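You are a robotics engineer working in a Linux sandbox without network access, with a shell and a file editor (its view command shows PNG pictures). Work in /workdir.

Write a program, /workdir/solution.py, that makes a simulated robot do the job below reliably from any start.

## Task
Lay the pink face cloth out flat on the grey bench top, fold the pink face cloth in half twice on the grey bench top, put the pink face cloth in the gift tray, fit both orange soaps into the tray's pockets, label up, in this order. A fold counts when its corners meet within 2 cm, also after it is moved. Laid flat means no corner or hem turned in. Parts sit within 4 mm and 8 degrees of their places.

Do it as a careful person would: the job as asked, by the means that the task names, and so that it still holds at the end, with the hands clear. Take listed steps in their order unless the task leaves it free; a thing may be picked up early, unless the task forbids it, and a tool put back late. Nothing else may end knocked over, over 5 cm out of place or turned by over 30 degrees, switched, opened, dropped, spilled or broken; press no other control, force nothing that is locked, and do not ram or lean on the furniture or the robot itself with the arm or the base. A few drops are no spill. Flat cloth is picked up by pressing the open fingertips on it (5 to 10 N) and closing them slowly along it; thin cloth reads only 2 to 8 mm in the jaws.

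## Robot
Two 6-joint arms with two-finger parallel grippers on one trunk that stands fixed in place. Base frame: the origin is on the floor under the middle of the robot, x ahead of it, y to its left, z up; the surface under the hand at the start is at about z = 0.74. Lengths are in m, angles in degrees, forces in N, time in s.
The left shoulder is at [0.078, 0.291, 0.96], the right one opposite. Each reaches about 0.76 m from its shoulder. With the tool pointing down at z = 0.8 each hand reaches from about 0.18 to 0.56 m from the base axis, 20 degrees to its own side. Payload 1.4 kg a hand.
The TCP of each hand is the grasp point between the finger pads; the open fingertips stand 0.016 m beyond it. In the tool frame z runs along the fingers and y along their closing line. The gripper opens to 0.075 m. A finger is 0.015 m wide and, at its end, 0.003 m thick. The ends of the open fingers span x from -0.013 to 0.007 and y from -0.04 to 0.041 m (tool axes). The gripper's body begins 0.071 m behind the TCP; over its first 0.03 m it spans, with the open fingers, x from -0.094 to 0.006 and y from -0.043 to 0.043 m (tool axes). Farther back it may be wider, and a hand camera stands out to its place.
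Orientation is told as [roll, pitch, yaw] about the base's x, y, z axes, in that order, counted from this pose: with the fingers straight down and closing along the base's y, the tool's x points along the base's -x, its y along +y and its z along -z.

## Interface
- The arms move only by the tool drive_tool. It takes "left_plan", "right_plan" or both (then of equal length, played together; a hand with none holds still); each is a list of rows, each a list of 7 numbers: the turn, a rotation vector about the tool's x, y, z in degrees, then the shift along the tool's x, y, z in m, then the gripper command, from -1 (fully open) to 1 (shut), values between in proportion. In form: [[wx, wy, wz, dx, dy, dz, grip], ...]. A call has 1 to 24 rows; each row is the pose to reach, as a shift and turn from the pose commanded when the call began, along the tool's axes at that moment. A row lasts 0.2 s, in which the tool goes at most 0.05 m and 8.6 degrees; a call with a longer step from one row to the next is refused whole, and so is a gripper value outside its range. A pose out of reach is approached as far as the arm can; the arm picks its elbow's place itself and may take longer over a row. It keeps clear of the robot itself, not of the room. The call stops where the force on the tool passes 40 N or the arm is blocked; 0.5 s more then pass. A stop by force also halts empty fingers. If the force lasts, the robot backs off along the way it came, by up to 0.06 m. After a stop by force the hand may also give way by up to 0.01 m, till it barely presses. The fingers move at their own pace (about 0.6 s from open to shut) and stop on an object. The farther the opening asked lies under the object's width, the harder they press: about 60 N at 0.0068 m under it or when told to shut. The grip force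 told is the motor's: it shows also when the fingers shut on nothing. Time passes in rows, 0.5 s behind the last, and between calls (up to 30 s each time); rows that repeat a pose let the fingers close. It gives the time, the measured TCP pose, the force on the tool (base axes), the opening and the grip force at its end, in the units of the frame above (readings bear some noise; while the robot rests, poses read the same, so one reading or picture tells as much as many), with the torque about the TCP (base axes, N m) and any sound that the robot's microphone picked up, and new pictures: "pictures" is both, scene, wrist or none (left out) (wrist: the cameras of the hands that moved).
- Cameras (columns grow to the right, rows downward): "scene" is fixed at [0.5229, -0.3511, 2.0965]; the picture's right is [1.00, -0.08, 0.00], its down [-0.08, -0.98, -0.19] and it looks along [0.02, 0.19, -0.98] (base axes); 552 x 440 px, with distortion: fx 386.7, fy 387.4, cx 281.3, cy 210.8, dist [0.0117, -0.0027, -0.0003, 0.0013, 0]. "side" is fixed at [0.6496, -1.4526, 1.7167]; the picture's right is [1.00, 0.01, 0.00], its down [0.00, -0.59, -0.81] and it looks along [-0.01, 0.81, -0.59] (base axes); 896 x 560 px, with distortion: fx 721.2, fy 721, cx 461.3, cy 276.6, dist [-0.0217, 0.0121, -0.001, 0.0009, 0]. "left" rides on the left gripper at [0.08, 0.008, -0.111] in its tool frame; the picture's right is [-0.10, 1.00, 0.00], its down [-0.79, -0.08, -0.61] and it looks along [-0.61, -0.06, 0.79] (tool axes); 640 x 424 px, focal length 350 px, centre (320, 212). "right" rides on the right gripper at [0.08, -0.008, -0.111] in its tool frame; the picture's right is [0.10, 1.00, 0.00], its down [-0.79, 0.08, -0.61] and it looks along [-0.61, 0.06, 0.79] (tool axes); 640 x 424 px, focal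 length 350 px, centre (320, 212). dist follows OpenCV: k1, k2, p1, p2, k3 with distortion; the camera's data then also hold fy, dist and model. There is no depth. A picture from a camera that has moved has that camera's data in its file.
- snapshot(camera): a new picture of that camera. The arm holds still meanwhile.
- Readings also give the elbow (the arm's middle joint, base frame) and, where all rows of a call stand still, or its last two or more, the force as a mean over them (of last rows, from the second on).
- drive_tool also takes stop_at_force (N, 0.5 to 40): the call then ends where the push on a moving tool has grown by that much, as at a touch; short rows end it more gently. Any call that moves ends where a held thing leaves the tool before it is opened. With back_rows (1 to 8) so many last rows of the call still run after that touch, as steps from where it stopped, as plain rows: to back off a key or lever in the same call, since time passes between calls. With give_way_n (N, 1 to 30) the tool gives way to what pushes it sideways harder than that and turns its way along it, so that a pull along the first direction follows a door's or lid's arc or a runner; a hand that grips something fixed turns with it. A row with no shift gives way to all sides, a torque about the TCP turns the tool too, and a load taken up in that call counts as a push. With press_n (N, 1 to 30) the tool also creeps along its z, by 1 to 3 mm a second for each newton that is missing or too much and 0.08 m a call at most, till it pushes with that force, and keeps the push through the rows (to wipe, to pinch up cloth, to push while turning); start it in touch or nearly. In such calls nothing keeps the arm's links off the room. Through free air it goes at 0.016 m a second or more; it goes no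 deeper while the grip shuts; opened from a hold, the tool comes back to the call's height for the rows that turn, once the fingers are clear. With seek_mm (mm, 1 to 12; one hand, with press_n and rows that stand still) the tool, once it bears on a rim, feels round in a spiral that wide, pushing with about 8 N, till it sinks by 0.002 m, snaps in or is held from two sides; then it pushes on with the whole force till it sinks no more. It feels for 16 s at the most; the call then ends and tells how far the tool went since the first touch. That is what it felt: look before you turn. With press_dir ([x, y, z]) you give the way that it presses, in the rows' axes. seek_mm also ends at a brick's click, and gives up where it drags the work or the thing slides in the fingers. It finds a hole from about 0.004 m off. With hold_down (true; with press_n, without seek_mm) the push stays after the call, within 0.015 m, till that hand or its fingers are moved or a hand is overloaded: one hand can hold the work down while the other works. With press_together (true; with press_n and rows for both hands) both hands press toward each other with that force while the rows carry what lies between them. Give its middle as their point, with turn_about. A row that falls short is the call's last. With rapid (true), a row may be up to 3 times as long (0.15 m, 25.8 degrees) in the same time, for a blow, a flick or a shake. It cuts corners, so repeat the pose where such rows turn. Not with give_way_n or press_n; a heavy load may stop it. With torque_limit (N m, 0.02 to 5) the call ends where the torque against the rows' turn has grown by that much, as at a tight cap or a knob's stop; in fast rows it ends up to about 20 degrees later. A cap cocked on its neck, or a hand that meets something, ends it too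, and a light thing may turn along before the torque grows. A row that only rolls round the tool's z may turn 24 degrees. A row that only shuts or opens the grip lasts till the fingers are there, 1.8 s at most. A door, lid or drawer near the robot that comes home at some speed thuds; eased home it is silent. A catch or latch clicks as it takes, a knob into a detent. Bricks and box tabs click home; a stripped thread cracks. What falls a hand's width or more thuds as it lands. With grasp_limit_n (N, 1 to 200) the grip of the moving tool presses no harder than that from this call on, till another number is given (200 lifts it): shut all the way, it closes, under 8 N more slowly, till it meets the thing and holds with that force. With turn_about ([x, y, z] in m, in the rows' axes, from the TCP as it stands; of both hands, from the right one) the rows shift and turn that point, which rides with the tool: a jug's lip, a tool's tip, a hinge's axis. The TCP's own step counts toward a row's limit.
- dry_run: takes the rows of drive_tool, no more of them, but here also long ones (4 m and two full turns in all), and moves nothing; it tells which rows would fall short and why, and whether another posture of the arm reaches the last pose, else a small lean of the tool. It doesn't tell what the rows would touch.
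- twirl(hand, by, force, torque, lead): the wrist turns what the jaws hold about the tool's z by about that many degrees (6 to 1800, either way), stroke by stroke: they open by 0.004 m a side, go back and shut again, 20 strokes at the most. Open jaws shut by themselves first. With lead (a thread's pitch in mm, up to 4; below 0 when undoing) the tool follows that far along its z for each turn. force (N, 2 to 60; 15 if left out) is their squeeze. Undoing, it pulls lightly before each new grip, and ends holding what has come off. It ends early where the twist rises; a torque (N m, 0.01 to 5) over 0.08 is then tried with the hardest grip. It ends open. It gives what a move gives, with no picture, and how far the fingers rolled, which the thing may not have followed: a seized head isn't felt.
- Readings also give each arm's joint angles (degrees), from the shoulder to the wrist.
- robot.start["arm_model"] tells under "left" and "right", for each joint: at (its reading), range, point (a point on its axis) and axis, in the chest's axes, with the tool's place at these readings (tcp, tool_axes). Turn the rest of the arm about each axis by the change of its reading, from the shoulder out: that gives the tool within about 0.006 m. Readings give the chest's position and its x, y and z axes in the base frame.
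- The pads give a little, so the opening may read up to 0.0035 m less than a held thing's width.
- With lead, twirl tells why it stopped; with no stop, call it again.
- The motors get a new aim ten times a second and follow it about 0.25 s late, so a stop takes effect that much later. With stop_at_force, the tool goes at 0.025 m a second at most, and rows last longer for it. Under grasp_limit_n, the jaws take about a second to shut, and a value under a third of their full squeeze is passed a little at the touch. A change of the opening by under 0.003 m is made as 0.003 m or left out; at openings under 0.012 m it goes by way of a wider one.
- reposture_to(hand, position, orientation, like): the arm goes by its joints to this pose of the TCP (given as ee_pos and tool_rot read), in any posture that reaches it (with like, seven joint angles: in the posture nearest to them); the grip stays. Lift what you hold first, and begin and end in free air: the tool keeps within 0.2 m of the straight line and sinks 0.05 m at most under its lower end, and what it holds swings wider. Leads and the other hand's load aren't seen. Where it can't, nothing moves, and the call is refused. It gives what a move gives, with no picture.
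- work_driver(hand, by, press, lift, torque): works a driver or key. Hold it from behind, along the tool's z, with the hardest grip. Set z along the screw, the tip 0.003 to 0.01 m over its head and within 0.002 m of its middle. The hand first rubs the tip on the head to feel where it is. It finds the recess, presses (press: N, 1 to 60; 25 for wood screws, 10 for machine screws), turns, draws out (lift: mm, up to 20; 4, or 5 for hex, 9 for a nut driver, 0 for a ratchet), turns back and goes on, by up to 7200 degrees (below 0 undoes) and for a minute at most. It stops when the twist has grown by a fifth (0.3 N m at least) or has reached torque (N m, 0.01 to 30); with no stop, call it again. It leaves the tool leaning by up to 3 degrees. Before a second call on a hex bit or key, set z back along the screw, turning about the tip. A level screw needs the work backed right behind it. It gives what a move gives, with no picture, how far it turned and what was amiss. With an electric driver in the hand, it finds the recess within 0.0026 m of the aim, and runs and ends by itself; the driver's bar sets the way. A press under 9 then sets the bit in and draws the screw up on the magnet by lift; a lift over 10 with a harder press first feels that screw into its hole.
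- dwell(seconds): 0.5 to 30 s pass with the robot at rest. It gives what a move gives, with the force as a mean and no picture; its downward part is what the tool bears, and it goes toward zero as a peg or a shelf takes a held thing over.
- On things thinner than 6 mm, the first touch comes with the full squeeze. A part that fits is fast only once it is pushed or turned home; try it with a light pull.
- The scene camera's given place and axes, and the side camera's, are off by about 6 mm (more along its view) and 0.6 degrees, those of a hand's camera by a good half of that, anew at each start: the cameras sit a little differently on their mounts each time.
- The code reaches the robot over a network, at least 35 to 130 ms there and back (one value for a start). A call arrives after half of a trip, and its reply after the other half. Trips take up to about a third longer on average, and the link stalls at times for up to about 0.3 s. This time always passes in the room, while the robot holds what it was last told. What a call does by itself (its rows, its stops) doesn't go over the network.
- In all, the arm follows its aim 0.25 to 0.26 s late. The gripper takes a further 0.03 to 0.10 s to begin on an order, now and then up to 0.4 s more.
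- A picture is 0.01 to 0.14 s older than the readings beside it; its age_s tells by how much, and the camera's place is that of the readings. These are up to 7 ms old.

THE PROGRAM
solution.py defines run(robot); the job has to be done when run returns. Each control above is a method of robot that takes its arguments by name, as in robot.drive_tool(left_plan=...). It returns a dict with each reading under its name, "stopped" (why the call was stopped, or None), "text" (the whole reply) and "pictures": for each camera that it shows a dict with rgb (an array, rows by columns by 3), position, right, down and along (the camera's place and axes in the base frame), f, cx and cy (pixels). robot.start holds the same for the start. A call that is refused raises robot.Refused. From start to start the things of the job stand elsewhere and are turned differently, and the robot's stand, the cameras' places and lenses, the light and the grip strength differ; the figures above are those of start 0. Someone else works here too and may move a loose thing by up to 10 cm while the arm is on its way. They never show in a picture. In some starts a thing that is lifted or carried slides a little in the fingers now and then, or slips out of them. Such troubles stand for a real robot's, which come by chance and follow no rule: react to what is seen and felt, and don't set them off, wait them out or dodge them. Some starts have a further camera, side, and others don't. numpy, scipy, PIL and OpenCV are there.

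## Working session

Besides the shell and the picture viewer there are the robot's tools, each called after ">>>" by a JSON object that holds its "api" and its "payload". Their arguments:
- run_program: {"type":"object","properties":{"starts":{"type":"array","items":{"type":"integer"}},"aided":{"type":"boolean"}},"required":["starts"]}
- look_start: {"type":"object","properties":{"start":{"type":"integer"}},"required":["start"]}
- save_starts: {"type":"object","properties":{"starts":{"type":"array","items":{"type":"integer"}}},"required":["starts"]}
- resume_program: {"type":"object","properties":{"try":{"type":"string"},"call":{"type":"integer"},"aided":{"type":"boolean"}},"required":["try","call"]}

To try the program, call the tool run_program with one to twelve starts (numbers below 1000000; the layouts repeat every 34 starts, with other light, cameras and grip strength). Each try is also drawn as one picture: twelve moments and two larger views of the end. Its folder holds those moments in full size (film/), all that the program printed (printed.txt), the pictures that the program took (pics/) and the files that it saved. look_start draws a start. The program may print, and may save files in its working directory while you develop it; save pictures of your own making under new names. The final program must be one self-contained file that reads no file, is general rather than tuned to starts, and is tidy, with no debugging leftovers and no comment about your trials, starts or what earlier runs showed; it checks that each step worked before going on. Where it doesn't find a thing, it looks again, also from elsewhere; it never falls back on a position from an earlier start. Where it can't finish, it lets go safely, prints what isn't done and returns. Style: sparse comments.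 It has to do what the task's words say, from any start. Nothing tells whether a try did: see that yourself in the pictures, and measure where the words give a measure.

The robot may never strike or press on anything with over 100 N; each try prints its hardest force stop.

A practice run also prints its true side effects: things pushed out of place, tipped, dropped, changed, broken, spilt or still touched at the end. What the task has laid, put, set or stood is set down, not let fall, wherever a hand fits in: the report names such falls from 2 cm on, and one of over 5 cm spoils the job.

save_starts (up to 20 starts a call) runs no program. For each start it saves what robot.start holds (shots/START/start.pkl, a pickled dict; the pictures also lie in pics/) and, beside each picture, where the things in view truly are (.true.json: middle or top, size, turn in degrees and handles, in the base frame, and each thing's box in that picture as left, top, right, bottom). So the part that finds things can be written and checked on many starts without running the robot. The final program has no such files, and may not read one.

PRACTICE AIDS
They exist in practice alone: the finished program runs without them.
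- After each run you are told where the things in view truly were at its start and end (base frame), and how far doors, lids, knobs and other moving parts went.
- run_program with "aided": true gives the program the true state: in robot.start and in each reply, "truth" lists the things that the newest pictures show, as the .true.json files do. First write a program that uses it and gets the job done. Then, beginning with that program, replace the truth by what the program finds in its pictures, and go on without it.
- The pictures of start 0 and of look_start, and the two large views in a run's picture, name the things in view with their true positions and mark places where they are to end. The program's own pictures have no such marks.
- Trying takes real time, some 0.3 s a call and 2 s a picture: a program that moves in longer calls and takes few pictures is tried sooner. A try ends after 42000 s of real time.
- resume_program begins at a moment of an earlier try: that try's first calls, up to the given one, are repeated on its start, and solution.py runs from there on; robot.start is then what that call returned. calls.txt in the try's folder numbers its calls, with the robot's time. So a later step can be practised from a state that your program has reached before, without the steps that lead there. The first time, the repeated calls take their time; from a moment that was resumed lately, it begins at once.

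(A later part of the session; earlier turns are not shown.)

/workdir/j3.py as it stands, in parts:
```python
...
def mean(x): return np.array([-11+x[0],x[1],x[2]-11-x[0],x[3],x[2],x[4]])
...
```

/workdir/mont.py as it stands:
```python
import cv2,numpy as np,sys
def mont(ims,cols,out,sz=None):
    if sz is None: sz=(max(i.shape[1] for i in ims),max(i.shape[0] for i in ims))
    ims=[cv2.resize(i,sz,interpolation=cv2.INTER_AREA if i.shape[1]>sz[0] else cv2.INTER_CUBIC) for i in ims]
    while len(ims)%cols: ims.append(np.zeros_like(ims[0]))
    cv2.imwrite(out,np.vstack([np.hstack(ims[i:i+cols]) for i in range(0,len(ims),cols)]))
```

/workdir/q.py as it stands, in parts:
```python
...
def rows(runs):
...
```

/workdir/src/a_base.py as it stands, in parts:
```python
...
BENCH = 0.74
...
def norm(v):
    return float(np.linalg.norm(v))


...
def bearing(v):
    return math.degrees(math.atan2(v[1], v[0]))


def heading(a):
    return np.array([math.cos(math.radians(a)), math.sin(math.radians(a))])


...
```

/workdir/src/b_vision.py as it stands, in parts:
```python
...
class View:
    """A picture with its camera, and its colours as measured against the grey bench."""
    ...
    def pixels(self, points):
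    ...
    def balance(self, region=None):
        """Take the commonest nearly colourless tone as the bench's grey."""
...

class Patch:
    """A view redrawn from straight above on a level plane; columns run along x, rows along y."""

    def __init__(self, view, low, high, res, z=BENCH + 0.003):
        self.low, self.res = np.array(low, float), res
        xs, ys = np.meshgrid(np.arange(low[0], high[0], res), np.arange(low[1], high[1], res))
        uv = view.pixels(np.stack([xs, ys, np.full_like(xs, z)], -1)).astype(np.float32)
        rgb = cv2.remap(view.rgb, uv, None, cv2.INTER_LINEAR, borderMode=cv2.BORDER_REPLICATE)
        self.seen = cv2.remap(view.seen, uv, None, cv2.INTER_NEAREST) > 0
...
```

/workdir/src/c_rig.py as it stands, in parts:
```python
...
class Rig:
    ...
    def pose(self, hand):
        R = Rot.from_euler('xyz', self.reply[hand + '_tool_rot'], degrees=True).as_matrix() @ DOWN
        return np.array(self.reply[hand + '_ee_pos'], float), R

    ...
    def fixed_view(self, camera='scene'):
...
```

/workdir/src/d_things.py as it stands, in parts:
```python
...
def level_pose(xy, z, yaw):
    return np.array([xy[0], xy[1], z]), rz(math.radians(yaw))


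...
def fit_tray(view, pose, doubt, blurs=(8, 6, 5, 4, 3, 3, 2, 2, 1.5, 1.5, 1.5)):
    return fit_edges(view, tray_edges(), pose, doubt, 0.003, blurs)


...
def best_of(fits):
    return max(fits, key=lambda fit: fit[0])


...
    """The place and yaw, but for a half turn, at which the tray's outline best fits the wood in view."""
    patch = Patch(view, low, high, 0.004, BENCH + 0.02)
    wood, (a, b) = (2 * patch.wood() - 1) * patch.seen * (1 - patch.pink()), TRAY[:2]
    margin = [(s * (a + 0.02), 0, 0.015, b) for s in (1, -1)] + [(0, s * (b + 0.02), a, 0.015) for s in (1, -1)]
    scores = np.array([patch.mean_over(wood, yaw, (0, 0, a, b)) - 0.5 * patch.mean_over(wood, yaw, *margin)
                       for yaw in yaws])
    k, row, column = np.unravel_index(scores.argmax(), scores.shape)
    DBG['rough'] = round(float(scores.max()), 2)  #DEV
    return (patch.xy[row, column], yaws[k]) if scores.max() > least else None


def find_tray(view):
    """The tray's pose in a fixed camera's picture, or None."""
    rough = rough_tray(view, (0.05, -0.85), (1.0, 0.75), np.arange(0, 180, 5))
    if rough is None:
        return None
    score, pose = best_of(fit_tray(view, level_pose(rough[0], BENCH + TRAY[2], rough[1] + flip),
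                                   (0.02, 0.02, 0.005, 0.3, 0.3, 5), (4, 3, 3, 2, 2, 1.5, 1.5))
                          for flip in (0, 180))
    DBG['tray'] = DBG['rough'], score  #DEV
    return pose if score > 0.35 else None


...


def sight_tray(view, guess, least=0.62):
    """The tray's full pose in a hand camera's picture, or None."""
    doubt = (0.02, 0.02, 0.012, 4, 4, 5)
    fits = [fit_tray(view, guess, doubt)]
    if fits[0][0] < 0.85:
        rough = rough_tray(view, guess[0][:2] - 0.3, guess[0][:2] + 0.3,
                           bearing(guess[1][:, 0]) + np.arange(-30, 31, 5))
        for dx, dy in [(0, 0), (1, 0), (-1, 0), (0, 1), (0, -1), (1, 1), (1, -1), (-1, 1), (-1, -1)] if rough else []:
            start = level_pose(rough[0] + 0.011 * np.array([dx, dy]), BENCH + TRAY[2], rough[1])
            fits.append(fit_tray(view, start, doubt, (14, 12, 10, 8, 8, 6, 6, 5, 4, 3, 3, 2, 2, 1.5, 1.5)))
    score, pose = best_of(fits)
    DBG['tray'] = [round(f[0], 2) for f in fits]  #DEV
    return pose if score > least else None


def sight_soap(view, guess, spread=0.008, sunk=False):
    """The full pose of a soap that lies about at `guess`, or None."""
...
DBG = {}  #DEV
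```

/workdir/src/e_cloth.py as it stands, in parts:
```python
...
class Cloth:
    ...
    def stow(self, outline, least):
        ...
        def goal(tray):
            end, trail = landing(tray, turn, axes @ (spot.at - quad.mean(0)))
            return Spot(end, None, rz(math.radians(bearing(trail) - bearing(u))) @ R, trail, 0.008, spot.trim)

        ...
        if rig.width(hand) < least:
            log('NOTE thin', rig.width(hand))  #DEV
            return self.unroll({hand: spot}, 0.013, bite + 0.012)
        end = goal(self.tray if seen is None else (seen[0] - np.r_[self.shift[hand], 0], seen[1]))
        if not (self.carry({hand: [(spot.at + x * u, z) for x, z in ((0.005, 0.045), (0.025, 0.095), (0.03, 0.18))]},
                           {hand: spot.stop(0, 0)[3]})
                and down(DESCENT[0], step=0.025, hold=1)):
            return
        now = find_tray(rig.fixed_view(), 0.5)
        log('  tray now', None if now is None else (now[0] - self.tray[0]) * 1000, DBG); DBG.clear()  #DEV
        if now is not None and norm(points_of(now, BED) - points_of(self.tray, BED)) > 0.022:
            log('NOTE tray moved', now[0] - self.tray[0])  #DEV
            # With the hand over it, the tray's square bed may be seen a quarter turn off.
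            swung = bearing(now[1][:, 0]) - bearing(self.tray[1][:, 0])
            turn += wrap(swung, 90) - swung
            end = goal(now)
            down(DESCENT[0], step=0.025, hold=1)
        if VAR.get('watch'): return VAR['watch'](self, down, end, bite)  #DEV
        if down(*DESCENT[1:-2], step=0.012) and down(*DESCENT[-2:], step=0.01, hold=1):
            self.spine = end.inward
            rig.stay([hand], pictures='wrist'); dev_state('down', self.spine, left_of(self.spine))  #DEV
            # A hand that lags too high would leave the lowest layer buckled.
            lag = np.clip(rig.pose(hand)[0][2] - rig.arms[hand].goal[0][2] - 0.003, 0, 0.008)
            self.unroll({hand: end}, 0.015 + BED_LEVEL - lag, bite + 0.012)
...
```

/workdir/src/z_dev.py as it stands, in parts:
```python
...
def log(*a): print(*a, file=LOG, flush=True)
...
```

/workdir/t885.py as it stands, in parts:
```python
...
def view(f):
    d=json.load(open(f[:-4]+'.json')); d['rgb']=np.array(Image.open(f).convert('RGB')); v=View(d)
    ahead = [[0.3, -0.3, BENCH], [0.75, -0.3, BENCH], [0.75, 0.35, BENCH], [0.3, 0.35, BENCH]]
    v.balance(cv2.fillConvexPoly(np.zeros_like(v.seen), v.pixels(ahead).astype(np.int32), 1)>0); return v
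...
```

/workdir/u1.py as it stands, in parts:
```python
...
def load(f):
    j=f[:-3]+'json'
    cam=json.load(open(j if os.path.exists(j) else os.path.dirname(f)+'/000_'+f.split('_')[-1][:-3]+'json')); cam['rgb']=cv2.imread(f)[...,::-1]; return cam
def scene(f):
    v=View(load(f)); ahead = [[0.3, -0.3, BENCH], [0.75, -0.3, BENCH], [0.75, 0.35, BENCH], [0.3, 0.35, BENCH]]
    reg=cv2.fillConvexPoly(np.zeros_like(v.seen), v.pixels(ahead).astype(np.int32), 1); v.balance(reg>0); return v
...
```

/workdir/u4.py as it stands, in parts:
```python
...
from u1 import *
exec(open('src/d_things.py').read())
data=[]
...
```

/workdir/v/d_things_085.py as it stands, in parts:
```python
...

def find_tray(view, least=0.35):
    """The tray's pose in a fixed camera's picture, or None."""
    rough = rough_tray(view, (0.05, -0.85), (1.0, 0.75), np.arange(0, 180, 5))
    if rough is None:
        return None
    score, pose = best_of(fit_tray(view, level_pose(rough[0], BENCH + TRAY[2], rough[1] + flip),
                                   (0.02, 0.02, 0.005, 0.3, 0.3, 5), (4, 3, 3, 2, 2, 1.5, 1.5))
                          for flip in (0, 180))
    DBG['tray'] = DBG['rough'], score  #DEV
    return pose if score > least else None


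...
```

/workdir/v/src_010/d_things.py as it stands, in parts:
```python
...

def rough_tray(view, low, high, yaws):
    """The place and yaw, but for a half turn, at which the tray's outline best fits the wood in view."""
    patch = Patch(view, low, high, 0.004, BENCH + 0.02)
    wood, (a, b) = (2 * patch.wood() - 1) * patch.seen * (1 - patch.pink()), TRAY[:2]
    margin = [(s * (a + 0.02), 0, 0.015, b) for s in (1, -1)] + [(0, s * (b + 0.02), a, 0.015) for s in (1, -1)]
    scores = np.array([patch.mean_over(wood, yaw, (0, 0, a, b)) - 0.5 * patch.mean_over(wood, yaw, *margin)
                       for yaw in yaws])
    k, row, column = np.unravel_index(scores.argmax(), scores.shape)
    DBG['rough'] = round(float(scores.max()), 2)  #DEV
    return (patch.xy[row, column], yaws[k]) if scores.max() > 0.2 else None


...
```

View /workdir/v/m0.png

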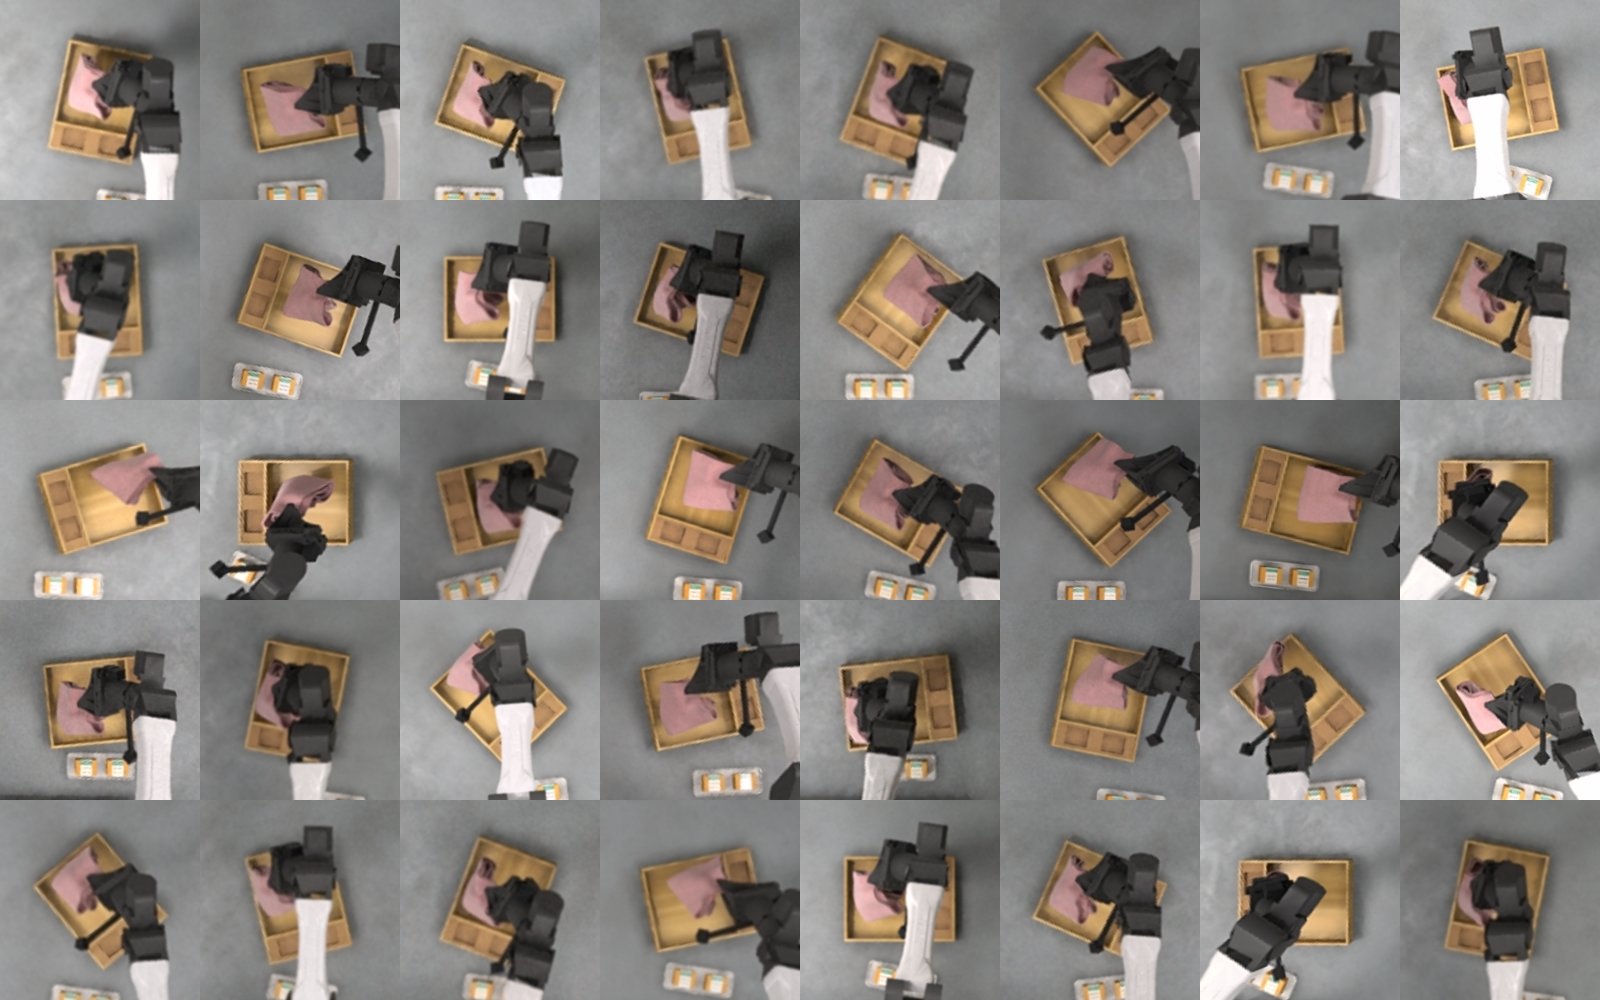

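```bash
cd /workdir; cp src/d_things.py v/d_things_085.py; cp src/e_cloth.py v/e_cloth_085.py; cp src/b_vision.py v/b_vision_085.py; cp src/c_rig.py v/c_rig_085.py
python3 - <<'E'
s=open('src/d_things.py').read()
s=s.replace('''def rough_tray(view, low, high, yaws):''','''def rough_tray(view, low, high, yaws, least=0.2):''')
s=s.replace('''if scores.max() > 0.2 else None''','''if scores.max() > least else None''')
s=s.replace('''def find_tray(view, least=0.35):''','''def find_tray(view):''')
s=s.replace('''    return pose if score > least else None


def sight_tray''','''    return pose if score > 0.35 else None


def follow_tray(view, pose):
    """The tray's pose if it has been pushed away from `pose`, else None; a hand may hide half of it."""
    xy, doubt = pose[0][:2], (0.02, 0.02, 0.002, 0.3, 0.3, 3)
    place, yaw = rough_tray(view, xy - 0.3, xy + 0.3, bearing(pose[1][:, 0]) + np.arange(-10, 11, 5), -math.inf)
    starts = [pose] + [level_pose(place + 0.012 * k * heading(yaw + 90 * i), pose[0][2], yaw)
                       for i, k in ((0, 0), (0, 1), (1, 1), (2, 1), (3, 1))]
    old, *others = [fit_tray(view, start, doubt, (4, 3, 3, 2, 2, 1.5, 1.5)) for start in starts]
    score, new = best_of([(old[0] + 0.06, old[1]), *others])
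    DBG['follow'] = round(old[0], 2), round(score, 2)  #DEV
    return new if score > 0.3 and norm(new[0] - pose[0]) > 0.015 else None


def sight_tray''')
open('src/d_things.py','w').write(s)
E
cat > u6.py <<'E'
from u1 import *
exec(open('src/d_things.py').read())
from multiprocessing import Pool
D=pickle.load(open('v/traynow.pkl','rb'))
def one(i):
    f,a,b=D[i]
    if a is None or b is None: return None
    v=scene(f); rng=np.random.default_rng(i); out=[f,round(1000*norm(a[0]-b[0]))]
    r=follow_tray(v,a); out.append((None if r is None else round(1000*norm(r[0]-b[0])),DBG['follow']))
    true=a if r is None else b
    d=rng.uniform(0.025,0.1)*heading(rng.uniform(0,360))
    r=follow_tray(v,(true[0]+np.r_[d,0],true[1])); out.append((None if r is None else round(1000*norm(r[0]-true[0])),DBG['follow'],round(1000*norm(d))))
    return out
with Pool(2) as p: R=[r for r in p.map(one,range(len(D))) if r]
print(len(R))
for r in R:
    if r[1]>6 or r[2][0] is not None or r[3][0] is None or r[3][0]>5: print(r)
print(np.percentile([r[2][1][0] for r in R],(0,1,5,50)))
E
time python3 u6.py
```

```text
207
['runs/081_start939/pics/197_scene.png', 2, (None, (0.57, 0.63)), (62, (0.33, 0.42), 61)]
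['runs/085_start1149/pics/190_scene.png', 22, (None, (0.5, 0.56)), (1, (0.26, 0.5), 90)]
[0.44  0.46  0.483 0.61 ]
real	0m43.998s
user	1m22.764s
sys	0m3.504s
```

```bash
cd /workdir; python3 - <<'E'
s=open('src/e_cloth.py').read()
a=s.index("        now = find_tray(rig.fixed_view(), 0.5)"); b=s.index("            end = goal(now)")
s=s[:a]+'''        now = follow_tray(rig.fixed_view(), self.tray)
        log('  tray now', None if now is None else (now[0] - self.tray[0]) * 1000, DBG); DBG.clear()  #DEV
        if now is not None:
            log('NOTE tray moved', now[0] - self.tray[0])  #DEV
'''+s[b:]
open('src/e_cloth.py','w').write(s)
E
grep -n "find_tray\|\.grey\|balance" src/[a-g]_*.py
cat > u7.py <<'E'
from u1 import *
seen={}
for d in sorted(glob.glob('runs/*_start*/')):
    n=int(re.findall(r'start(\d+)',d)[0])
    if n in seen or not os.path.exists(d+'pics/000_left.png'): continue
    row=[]
    for h in ('left','right'):
        v=View(load(d+f'pics/000_{h}.png')); px=cv2.blur(v.rgb,(5,5))[:260].reshape(-1,3)[::3]; px=px[(px.min(1)>45)&(px.max(1)<250)]
        ab=np.log(px[:,[0,2]]/px[:,1:2]); row+=[np.percentile(ab[:,0],15),np.median(ab[abs(ab[:,0]-np.percentile(ab[:,0],15))<0.1],0)[0]]
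    seen[n]=row
C=pickle.load(open('v/casts.pkl','rb'))
A=np.array([seen[n]+[C[n][2],C[n][4]] for n in seen if n in C])
print(np.percentile(np.c_[A[:,0]-A[:,4],A[:,2]-A[:,5],A[:,0],A[:,2]],(0,1,5,50,95,99,100),axis=0).round(3))
E
python3 u7.py
```

```text
src/b_vision.py:22:        self.grey = None
src/b_vision.py:44:        r, g, b = cv2.split(cv2.blur(self.rgb, (5, 5)) / self.grey)
src/b_vision.py:68:    def balance(self, region=None):
src/b_vision.py:75:        self.grey = np.median(px[plain], 0) if plain.sum() > 200 else np.full(3, 160.0)
src/b_vision.py:90:        rgb = rgb * (view.grey[1] / view.grey)
src/b_vision.py:91:        self.light = rgb[..., 1] / view.grey[1]
src/c_rig.py:13:        self.grey = None
src/c_rig.py:222:        view.balance()
src/c_rig.py:231:        view.balance(region > 0)
src/d_things.py:78:    image = cv2.GaussianBlur(view.rgb / view.grey.astype(np.float32), (0, 0), 0.7)
src/d_things.py:139:def find_tray(view):
src/e_cloth.py:85:        self.tray = self.rig.search(find_tray, 'the tray')
src/f_soap.py:30:        tray = self.rig.search(find_tray, 'the tray')
[[-0.029 -0.02  -0.155 -0.199]
 [-0.021 -0.017 -0.131 -0.13 ]
 [-0.017 -0.015 -0.097 -0.093]
 [-0.007 -0.005 -0.045 -0.033]
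 [ 0.003  0.005  0.015  0.021]
 [ 0.004  0.006  0.038  0.043]
 [ 0.004  0.007  0.044  0.071]]
```

```bash
cd /workdir; python3 - <<'E'
s=open('src/b_vision.py').read()
a=s.index("    def balance("); b=s.index("class Patch")
s=s[:a]+'''    def balance(self, region, cast=0.25):
        """Take the least reddish of the common tones as the bench's grey; returns the camera's colour cast so far."""
        rgb = cv2.blur(self.rgb, (5, 5))
        px = rgb[(region > 0) & (rgb.max(2) < 250) & (rgb.min(2) > 45)][::3]
        red, blue = np.log(px[:, [0, 2]] / px[:, 1:2]).T
        if len(px) > 2000:
            cast = np.clip(np.percentile(red, 15), -0.25, cast)
        plain = (abs(red - cast) < 0.165) & (abs(blue + 0.05 + 0.5 * cast) < 0.18)
        self.grey = np.median(px[plain], 0) if plain.sum() > 200 else np.full(3, 160.0)
        return cast


'''+s[b:]
open('src/b_vision.py','w').write(s)
s=open('src/c_rig.py').read()
s=s.replace("        self.grey = None\n","        self.cast = 0.25\n")
s=s.replace("        view.balance()\n","        arm.cast = view.balance(view.seen, arm.cast)\n")
s=s.replace("view.balance(region > 0)","view.balance(region)")
open('src/c_rig.py','w').write(s)
E
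cat > u8.py <<'E'
from u1 import *
def old(v,region):
    rgb = cv2.blur(v.rgb, (5, 5))
    px = rgb[region & (rgb.max(2) < 250) & (rgb.min(2) > 45)][::3]
    ab = np.log(px[:, [0, 2]] / px[:, 1:2])
    plain = (ab[:, 0] < 0.12) & (abs(ab[:, 1] + 0.03) < 0.18) & (ab[:, 0] > -0.22)
    return np.median(px[plain], 0) if plain.sum() > 200 else np.full(3, 160.0)
for d in sorted(glob.glob('runs/085_start*/'))+glob.glob('runs/*start827/')+glob.glob('runs/*start212/')[:1]:
  out=[]
  for h in ('left','right','scene'):
    cast=0.25; E=[]; cs=[]
    for f in sorted(glob.glob(d+f'pics/*_{h}.png'))[:70]:
        v=View(load(f)); reg=np.ones_like(v.seen); 
        if h=='scene':
            ahead = [[0.3, -0.3, BENCH], [0.75, -0.3, BENCH], [0.75, 0.35, BENCH], [0.3, 0.35, BENCH]]
            reg=cv2.fillConvexPoly(np.zeros_like(v.seen), v.pixels(ahead).astype(np.int32), 1); cast=0.25
        else: reg[330:]=0
        cast=v.balance(reg,cast); cs.append(cast); g=old(v,reg>0); E.append(abs(np.log(v.grey/g)).max())
    out.append(f'{h} cast {cs[0]:.3f}->{cs[-1]:.3f} diff {np.median(E):.3f} {np.max(E):.3f}')
  print(d[5:],*out)
E
time python3 u8.py; python3 u1.py 085_start1124 309 984
```

```text
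085_start1124/ left cast -0.046->-0.049 diff 0.000 0.001 right cast -0.041->-0.048 diff 0.000 0.000 scene cast 0.159->0.161 diff 0.286 0.327
085_start1126/ left cast -0.033->-0.038 diff 0.000 0.000 right cast 0.013->0.011 diff 0.001 0.004 scene cast 0.029->0.026 diff 0.001 0.002
085_start1128/ left cast -0.057->-0.065 diff 0.000 0.004 right cast -0.036->-0.042 diff 0.000 0.001 scene cast -0.043->-0.046 diff 0.000 0.000
085_start1130/ left cast -0.008->-0.011 diff 0.000 0.002 right cast 0.005->-0.007 diff 0.000 0.008 scene cast -0.039->-0.038 diff 0.000 0.000
085_start1132/ left cast 0.012->0.012 diff 0.001 0.002 right cast 0.003->0.001 diff 0.000 0.060 scene cast -0.007->-0.008 diff 0.000 0.001
085_start1133/ left cast -0.048->-0.050 diff 0.000 0.001 right cast -0.031->-0.036 diff 0.000 0.001 scene cast -0.063->-0.063 diff 0.000 0.001
085_start1135/ left cast -0.014->-0.018 diff 0.001 0.010 right cast -0.035->-0.041 diff 0.000 0.002 scene cast -0.014->-0.015 diff 0.001 0.002
085_start1136/ left cast -0.050->-0.053 diff 0.000 0.002 right cast -0.066->-0.075 diff 0.001 0.011 scene cast -0.118->-0.118 diff 0.000 0.001
085_start1138/ left cast -0.083->-0.088 diff 0.000 0.001 right cast -0.085->-0.093 diff 0.001 0.004 scene cast -0.034->-0.035 diff 0.000 0.000
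085_start1142/ left cast -0.007->-0.009 diff 0.003 0.016 right cast 0.005->0.002 diff 0.001 0.020 scene cast -0.074->-0.075 diff 0.001 0.001
085_start1145/ left cast -0.015->-0.015 diff 0.001 0.004 right cast -0.058->-0.066 diff 0.000 0.011 scene cast -0.031->-0.031 diff 0.000 0.000
085_start1149/ left cast -0.025->-0.034 diff 0.000 0.004 right cast -0.022->-0.027 diff 0.000 0.007 scene cast -0.044->-0.044 diff 0.000 0.001
077_start827/ left cast -0.061->-0.066 diff 0.000 0.001 right cast -0.026->-0.034 diff 0.000 0.000 scene cast 0.116->0.114 diff 0.012 0.052
049_start212/ left cast -0.072->-0.075 diff 0.000 0.002 right cast -0.200->-0.212 diff 0.007 0.129 scene cast -0.070->-0.071 diff 0.000 0.000
309 [162.45999  136.88     120.899994] 0.5192956591465107
984 [163.04 137.64 121.56] 0.5154866345202513
real	1m14.492s
user	1m9.983s
sys	0m3.355s
```

```bash
cd /workdir; sed -i 's/(abs(red - cast) < 0.165)/(abs(red - cast) < 0.145)/' src/b_vision.py; cat j4.py; cat q.py
```

```text
import numpy as np,sys
from q import rows
from scipy.optimize import minimize
np.set_printoptions(suppress=True,precision=1,linewidth=150)
S=[c for c in rows(['079','080','081','082']) if 'stow' in c and c['stowm']<30 and c['fold2m']<30]
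F=np.array([c['fold2'] for c in S]); D=np.array([c['stow']-c['fold2'] for c in S])
# components: BA along, CD along, mid along, BA across, DC across, mid across
def comp(F): 
    Ba,Bx,Ca,Cx,Da,Dx=F.T
    return np.c_[Ba,Ca-Da,(Ca+Da-Ba)/2,Bx,Dx-Cx,(Cx+Dx-Bx)/2]
def back(K):
    Ba,cd,ma,Bx,dc,mx=K.T
    return np.c_[Ba,Bx,ma+Ba/2+cd/2,mx+Bx/2-dc/2,ma+Ba/2-cd/2,mx+Bx/2+dc/2]
K,KD=comp(F),comp(D); print(len(S)); print('f2',K.mean(0),K.std(0)); print('d ',KD.mean(0),KD.std(0)); print('fin',(K+KD).mean(0),(K+KD).std(0))
print(np.round(np.corrcoef(np.c_[K,KD].T)*10).astype(int))
rng=np.random.default_rng(0); N=40000; Z=np.c_[K,KD]; mu=Z.mean(0); E=rng.multivariate_normal(np.zeros(12),np.cov(Z.T),N)
def mx(P):
    P=np.concatenate([np.zeros((len(P),1,2)),P.reshape(-1,3,2)],1)
    return np.max([np.linalg.norm(P[:,i]-P[:,j],axis=1) for i in range(4) for j in range(i)],0)
def p(sc,m=mu):
    X=m+E*sc; a,b=mx(back(X[:,:6])),mx(back(X[:,:6]+X[:,6:])); return np.mean(np.maximum(a,b)<20.4),np.mean(a<20.4),np.mean(b<20.4)
print('base',np.round(p(1),2)*100)
for i,n in enumerate(['BAal','CDal','midal','BAx','DCx','midx']*2):
    sc=np.ones(12); sc[i]=0.5; print('f2' if i<6 else 'd ',n,np.round(p(sc),3)*100)
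def f(x):
    m=mu.copy(); m[0]+=x[0]; m[1]-=x[0]; m[2:6]+=x[1:]; X=m+E; g=np.maximum(mx(back(X[:,:6])),mx(back(X[:,:6]+X[:,6:]))); return -np.mean(1/(1+np.exp((g-20.4)/0.5)))
r=minimize(f,np.zeros(5)+.5,method='Powell',options=dict(xtol=0.05,ftol=1e-3)); print(r.x,-r.fun*100,-f(np.zeros(5))*100)
m=mu.copy(); m[10]=0; m[11]=0; m[4]=0; m[5]=0; print('no stow bias',np.round(p(1,m),3)*100)
import re,glob,sys,numpy as np
def nums(s): return [float(x) for x in re.findall(r'-?\d+\.?\d*',s)]
def rows(runs):
  out=[]
  for r in runs:
    for f in sorted(glob.glob(f'runs/{r}_start*/log.txt')):
        c=dict(name=f.split('/')[1].replace('_start','_'),notes=[]); ph=None
        for l in open(f):
            l=l.rstrip().replace('np.float64','')
            if l in('FOLD1','FOLD2','STOW'): ph=l
            if l.startswith(('NOTE','SHAKE','SLIDE')) or 'stopped in' in l: c['notes'].append((ph or '-')[-1]+':'+l.replace('NOTE ','').strip(" |['")[:12])
            if l.startswith('ST '):
                t=l.split()[1]; n=nums(l.split(t)[1].replace('B-A','').replace('C-D',''))
                if t=='fold1': c['f1']=np.array(n[:4])
                elif 'max=' in l and (t=='fold2' or t not in c or t=='stow'): c[t]=np.array(n[:6]); c[t+'m']=n[6]; c[t+'z']=n[7:11]
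            if l.startswith('BED'): c['bed']=nums(l)
            if ph=='STOW' and l.startswith('  pinch'): c['w']=float(re.search(r'w=([\d.]+)',l)[1])*1000; c['ez']=nums(l.split('e=')[1])[2]
            if ph=='STOW' and l.startswith('  gauge'): c['g']=nums(l)
            if ph=='STOW' and l.startswith('  LEVEL'): c['lev']=nums(l)[1:]
        out.append(c)
  return out
f=lambda v:' '.join(f'{int(round(x)):3d}' for x in v)
if __name__=='__main__':
  R=rows(sys.argv[1:])
  for c in R:
    if 'stow' in c: print(c['name'],'f1',f(c['f1']),'|f2',f(c['fold2']),f"m{c['fold2m']:.0f}",'|d',f(c['stow']-c['fold2']),f"M{c['stowm']:.0f}",'|held',f(c['held']),f"w{c['w']:.1f} ez{c['ez']:.0f} ar{c['bed'][4]:.3f}",*c['notes'])
    else: print(c['name'],'f1',f(c.get('f1',[])),'|f2',f(c.get('fold2',[])),*c['notes'])
  S=[c for c in R if 'stow' in c and c['stowm']<35]
  for k,v in (('f1',[c['f1'] for c in S]),('f2',[c['fold2'] for c in S]),('d',[c['stow']-c['fold2'] for c in S]),('fin',[c['stow'] for c in S]),('bed',[c['bed'][:4] for c in S])):
    print(k.ljust(4),np.round(np.mean(v,0),1).tolist(),np.round(np.std(v,0),1).tolist())
  v=np.array([c['stow'] for c in S]); CD=v[:,2:4]-v[:,4:6]; CB=v[:,2:4]-v[:,0:2]
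  print('fin CD',CD.mean(0).round(1),CD.std(0).round(1),'CB',CB.mean(0).round(1),CB.std(0).round(1),'ok',sum(c['stowm']<=20 for c in S),'of',len(R))
```

```bash
cd /workdir; cat > j5.py <<'E'
import numpy as np,sys
from q import rows
from scipy.optimize import minimize
np.set_printoptions(suppress=True,precision=1,linewidth=150)
def comp(F): 
    Ba,Bx,Ca,Cx,Da,Dx=F.T
    return np.c_[Ba,Ca-Da,(Ca+Da-Ba)/2,Bx,Dx-Cx,(Cx+Dx-Bx)/2]
def back(K):
    Ba,cd,ma,Bx,dc,mx=K.T
    return np.c_[Ba,Bx,ma+Ba/2+cd/2,mx+Bx/2-dc/2,ma+Ba/2-cd/2,mx+Bx/2+dc/2]
def data(runs):
    S=[c for c in rows(runs) if 'stow' in c and c['stowm']<30 and c['fold2m']<30]
    return np.c_[comp(np.array([c['fold2'] for c in S])),comp(np.array([c['stow']-c['fold2'] for c in S]))]
now=sys.argv[1].split(','); others=sys.argv[2:]
Z=data(now); mu=Z.mean(0); R=np.vstack([Z-mu]+[(lambda z:z-z.mean(0))(data([r])) for r in others])
print('        BAal CDal midal BAx DCx midx')
print('f2 ',mu[:6],R[:,:6].std(0)); print('d  ',mu[6:],R[:,6:].std(0)); print('fin',mu[:6]+mu[6:],(R[:,:6]+R[:,6:]).std(0),len(Z),len(R))
rng=np.random.default_rng(0); N=40000; E=rng.multivariate_normal(np.zeros(12),np.cov(R.T),N)
def mx(P):
    P=np.concatenate([np.zeros((len(P),1,2)),P.reshape(-1,3,2)],1)
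    return np.max([np.linalg.norm(P[:,i]-P[:,j],axis=1) for i in range(4) for j in range(i)],0)
def f(x):
    m=mu.copy(); m[0]+=x[0]; m[1]-=x[0]; m[2:6]+=x[1:]; X=m+E; g=np.maximum(mx(back(X[:,:6])),mx(back(X[:,:6]+X[:,6:]))); return -np.mean(1/(1+np.exp((g-20.2)/0.5)))
r=minimize(f,np.zeros(5)+.5,method='Powell',options=dict(xtol=0.05,ftol=1e-4)); print('shift BAal midal BAx DCx midx',r.x,-r.fun*100,-f(np.zeros(5))*100)
for i in range(5):
    x=r.x.copy(); x[i]=0; print(i,round(-f(x)*100,1),end='; ')
E
python3 j5.py 085 084 ; echo; python3 j5.py 085 084 082 081
```

```text
        BAal CDal midal BAx DCx midx
f2  [ -9.2 -12.6   2.4  -2.1   2.9   1.8] [4.2 2.4 2.6 4.2 3.8 4.5]
d   [ 0.4 -2.   0.1  1.1 -7.5 -4.6] [4.1 1.8 2.  1.9 2.  2.1]
fin [ -8.8 -14.6   2.5  -1.   -4.6  -2.8] [3.  2.9 3.6 4.7 3.2 4.1] 11 22
shift BAal midal BAx DCx midx [-1.9 -3.2 -1.5  2.6 -0.4] 86.18830789119014 75.29371007067567
0 84.0; 1 77.9; 2 85.9; 3 85.1; 4 86.1; 
        BAal CDal midal BAx DCx midx
f2  [ -9.2 -12.6   2.4  -2.1   2.9   1.8] [3.5 3.4 2.9 5.  5.8 4.6]
d   [ 0.4 -2.   0.1  1.1 -7.5 -4.6] [4.1 2.3 2.8 2.7 2.4 2.5]
fin [ -8.8 -14.6   2.5  -1.   -4.6  -2.8] [3.8 4.3 3.7 5.7 6.1 4.7] 11 44
shift BAal midal BAx DCx midx [-2.8 -3.  -0.9  2.1  0.5] 73.75152859571193 64.00626544106095
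0 68.8; 1 67.0; 2 73.6; 3 72.8; 4 73.6; 
```

```bash
cd /workdir; python3 - <<'E'
s=open('j5.py').read()
s=s.replace("comp(np.array([c['stow']-c['fold2'] for c in S]))]","comp(np.array([c['stow']-c['fold2'] for c in S])),np.array([c['f1'] for c in S])]")
s=s.replace("mu[6:],R[:,6:].std(0))","mu[6:12],R[:,6:12].std(0)); print('f1 ',mu[12:],R[:,12:].std(0))").replace("mu[:6]+mu[6:],(R[:,:6]+R[:,6:])","mu[:6]+mu[6:12],(R[:,:6]+R[:,6:12])").replace("np.zeros(12)","np.zeros(16)")
a=s.index("def f(x)")
s=s[:a]+'''def parts(x):
    m=mu.copy(); m[0]+=x[0]; m[1]-=x[0]; m[2:6]+=x[1:]; m[12]-=x[2]; m[13]+=x[0]; m[14]+=x[3]; m[15]+=x[0]; X=m+E
    ok=lambda g:1/(1+np.exp((g-20.2)/0.5))
    return ok(np.maximum(np.hypot(X[:,12],X[:,13]),np.hypot(X[:,14],X[:,15]))),ok(mx(back(X[:,:6]))),ok(mx(back(X[:,:6]+X[:,6:12])))
for w in (0,0.4,1):
    def f(x):
        a,b,c=parts(x); return -np.mean((1-w+w*a)*b*c)
    r=minimize(f,np.zeros(5)+.5,method='Powell',options=dict(xtol=0.05,ftol=1e-4)); print(w,'shift BAal midal BAx DCx midx',r.x,round(-r.fun*100),round(-f(np.zeros(5))*100),[round(100*p.mean()) for p in parts(r.x)])
'''
open('j5.py','w').write(s)
E
python3 j5.py 085 084 ; echo; python3 j5.py 085 084 082 081
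```

```text
        BAal CDal midal BAx DCx midx
f2  [ -9.2 -12.6   2.4  -2.1   2.9   1.8] [4.2 2.4 2.6 4.2 3.8 4.5]
d   [ 0.4 -2.   0.1  1.1 -7.5 -4.6] [4.1 1.8 2.  1.9 2.  2.1]
f1  [  1.8  -9.5   8.2 -13.6] [3.8 4.4 3.7 2.8]
fin [ -8.8 -14.6   2.5  -1.   -4.6  -2.8] [3.  2.9 3.6 4.7 3.2 4.1] 11 22
0 shift BAal midal BAx DCx midx [-1.9 -3.2 -1.5  2.6 -0.4] 86 75 [60, 93, 91]
0.4 shift BAal midal BAx DCx midx [-0.9 -3.1 -3.  -0.6  0.3] 78 70 [82, 93, 88]
1 shift BAal midal BAx DCx midx [-0.3 -3.  -3.5 -1.7  0.7] 71 63 [88, 93, 84]

        BAal CDal midal BAx DCx midx
f2  [ -9.2 -12.6   2.4  -2.1   2.9   1.8] [3.5 3.4 2.9 5.  5.8 4.6]
d   [ 0.4 -2.   0.1  1.1 -7.5 -4.6] [4.1 2.3 2.8 2.7 2.4 2.5]
f1  [  1.8  -9.5   8.2 -13.6] [4.6 4.  5.9 3.2]
fin [ -8.8 -14.6   2.5  -1.   -4.6  -2.8] [3.8 4.3 3.7 5.7 6.1 4.7] 11 44
0 shift BAal midal BAx DCx midx [-2.8 -3.  -0.9  2.2  0.6] 74 64 [53, 90, 80]
0.4 shift BAal midal BAx DCx midx [-1.5 -2.7 -1.6  0.   0.8] 62 57 [70, 91, 76]
1 shift BAal midal BAx DCx midx [-0.2 -2.2 -2.2 -1.9  0.9] 51 47 [82, 90, 68]
```

```bash
cd /workdir; for r in 080 081 082 084 085; do f=$(ls runs/${r}_start*/solution.py | head -1); echo == $r; grep -E "end = spot.at \+|0.04, 0.2, \(|0.02, 0.2, \(|short = |ends\[hand\] = marks|\(0.012, 0.04\)\]" $f | sed 's/^ *//' | cut -c1-140; python3 j5.py $r 2>/dev/null | sed -n 2,5p; done
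```

```text
== 080
short = re.findall(r'out of reach.*?row (\d+).*?short by ([\d.]+) m', self.reply['text'])
short = grip @ u + 0.0042 + 0.0051 * SIGN[hand]
ends[hand] = marks[hand] - short * u + (grip @ v - 0.017) * v
([(0.012, 0.04)], 0.02, 0.95, (0.1234, 0.1273), (1.3, 0.25, 0.42))])
end = spot.at + ((end + edge - 2 * spot.at) @ v + 0.004) * crease + 0.55 * drift * u
([(0.042, 0.088), (0.022, 0.07)], 0.04, 0.2, (0.1357,), (0.9, 0, 0)),
([(0.011, 0.053)], 0.02, 0.2, (0.1317,), (1.0, 0, 0))])
f2  [-12.7  -9.9  -0.1  -0.3   2.8   4.6] [2.5 4.3 2.7 4.3 5.4 3.7]
d   [ 0.8 -1.5  0.5 -0.5 -6.6 -5.3] [1.7 1.6 1.5 2.4 2.4 2.6]
f1  [  0.7 -13.7   5.9 -14.4] [4.3 2.7 4.9 3. ]
fin [-11.9 -11.4   0.4  -0.7  -3.8  -0.6] [3.1 5.1 2.6 5.6 6.5 4.9] 11 11
== 081
short = re.findall(r'out of reach.*?row (\d+).*?short by ([\d.]+) m', self.reply['text'])
short = grip @ u + 0.0042 + 0.0051 * SIGN[hand]
ends[hand] = marks[hand] - short * u + (grip @ v - 0.017) * v
([(0.012, 0.04)], 0.02, 0.95, (0.1234, 0.1273), (1.3, 0.25, 0.42))])
end = spot.at + ((end + edge - 2 * spot.at) @ v + 0.004) * crease + 0.55 * drift * u
([(0.042, 0.088), (0.022, 0.07)], 0.04, 0.2, (0.1357,), (0.9, 0, 0)),
([(0.011, 0.053)], 0.02, 0.2, (0.1317,), (1.0, 0, 0))])
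f2  [-11.1 -10.9  -0.3  -1.3   5.5   4.7] [2.3 3.5 3.1 6.  6.5 4.7]
d   [ 0.7 -0.8 -0.8 -0.3 -6.3 -5.8] [5.  2.7 2.5 3.8 1.9 3.3]
f1  [  1.5 -12.3   8.  -13.7] [5.7 3.1 6.5 2.3]
fin [-10.4 -11.7  -1.1  -1.6  -0.8  -1.1] [5.2 4.7 3.4 6.5 7.8 5.2] 10 10
== 082
short = re.findall(r'out of reach.*?row (\d+).*?short by ([\d.]+) m', self.reply['text'])
short = grip @ u + 0.0042 + 0.0051 * SIGN[hand]
ends[hand] = marks[hand] - short * u + (grip @ v - 0.017) * v
([(0.012, 0.04)], 0.02, 0.95, (0.1234, 0.1273), (1.3, 0.25, 0.42))])
end = spot.at + ((end + edge - 2 * spot.at) @ v + 0.004) * crease + 0.55 * drift * u
([(0.042, 0.088), (0.022, 0.07)], 0.04, 0.2, (0.1357,), (0.9, 0, 0)),
([(0.011, 0.053)], 0.02, 0.2, (0.1317,), (1.0, 0, 0))])
f2  [-12.9  -8.8   0.6   0.8   4.5   2.7] [2.8 4.5 3.3 5.3 8.  4.6]
d   [ 1.4 -0.3 -1.3  1.8 -6.2 -4.5] [3.3 2.7 3.9 2.7 3.2 2.5]
f1  [  0.  -13.9   6.4 -15.7] [4.8 3.9 8.2 4.4]
fin [-11.5  -9.1  -0.7   2.5  -1.7  -1.7] [3.5 5.7 4.2 6.6 8.3 5.2] 12 12
== 084
short = re.findall(r'out of reach.*?row (\d+).*?short by ([\d.]+) m', self.reply['text'])
short = grip @ u + 0.0042 + 0.0051 * SIGN[hand]
ends[hand] = marks[hand] - short * u + (grip @ v - VAR.get('off', 0.017)) * v
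([(0.012, 0.04)], 0.02, 0.95, (0.1234, 0.1273), (1.3, 0.25, 0.42))])
end = spot.at + ((end + edge - 2 * spot.at) @ v + 0.004) * crease + 0.55 * drift * u
([(0.042, 0.088), (0.022, 0.07)], 0.04, 0.2, (0.1357,), (0.9, 0, 0)),
([(0.011, 0.053)], 0.02, 0.2, (0.1317,), (1.0, 0, 0))])
f2  [ -4.5 -13.6   3.7  -3.6   0.4   2.5] [4.6 2.5 2.9 4.1 3.9 5.2]
d   [-2.5 -0.5 -0.4 -0.6 -6.6 -6.2] [4.6 1.7 2.3 1.  2.1 2.3]
f1  [  3.1  -4.5   5.6 -11.6] [4.  4.4 3.6 3.2]
fin [ -7.  -14.2   3.3  -4.3  -6.3  -3.6] [3.3 2.9 4.3 4.  3.8 5. ] 11 11
== 085
short = re.findall(r'out of reach.*?row (\d+).*?short by ([\d.]+) m', self.reply['text'])
short = grip @ u + 0.0042 + 0.0051 * SIGN[hand]
ends[hand] = marks[hand] - short * u + (grip @ v - 0.006) * v
([(0.012, 0.04)], 0.02, 0.95, (0.126, 0.126), (1.3, 0.25, 0.42))], -0.014)
end = spot.at + ((end + edge - 2 * spot.at) @ v + 0.0057) * crease + 0.55 * drift * u
([(0.042, 0.088), (0.022, 0.07)], 0.04, 0.2, (0.1347,), (0.9, 0, 0)),
([(0.011, 0.053)], 0.02, 0.2, (0.1307,), (1.0, 0, 0))])
f2  [ -9.2 -12.6   2.4  -2.1   2.9   1.8] [3.8 2.3 2.3 4.2 3.6 3.6]
d   [ 0.4 -2.   0.1  1.1 -7.5 -4.6] [3.5 1.9 1.7 2.5 1.9 1.8]
f1  [  1.8  -9.5   8.2 -13.6] [3.5 4.4 3.8 2.5]
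fin [ -8.8 -14.6   2.5  -1.   -4.6  -2.8] [2.7 2.8 2.6 5.2 2.4 3. ] 11 11
```

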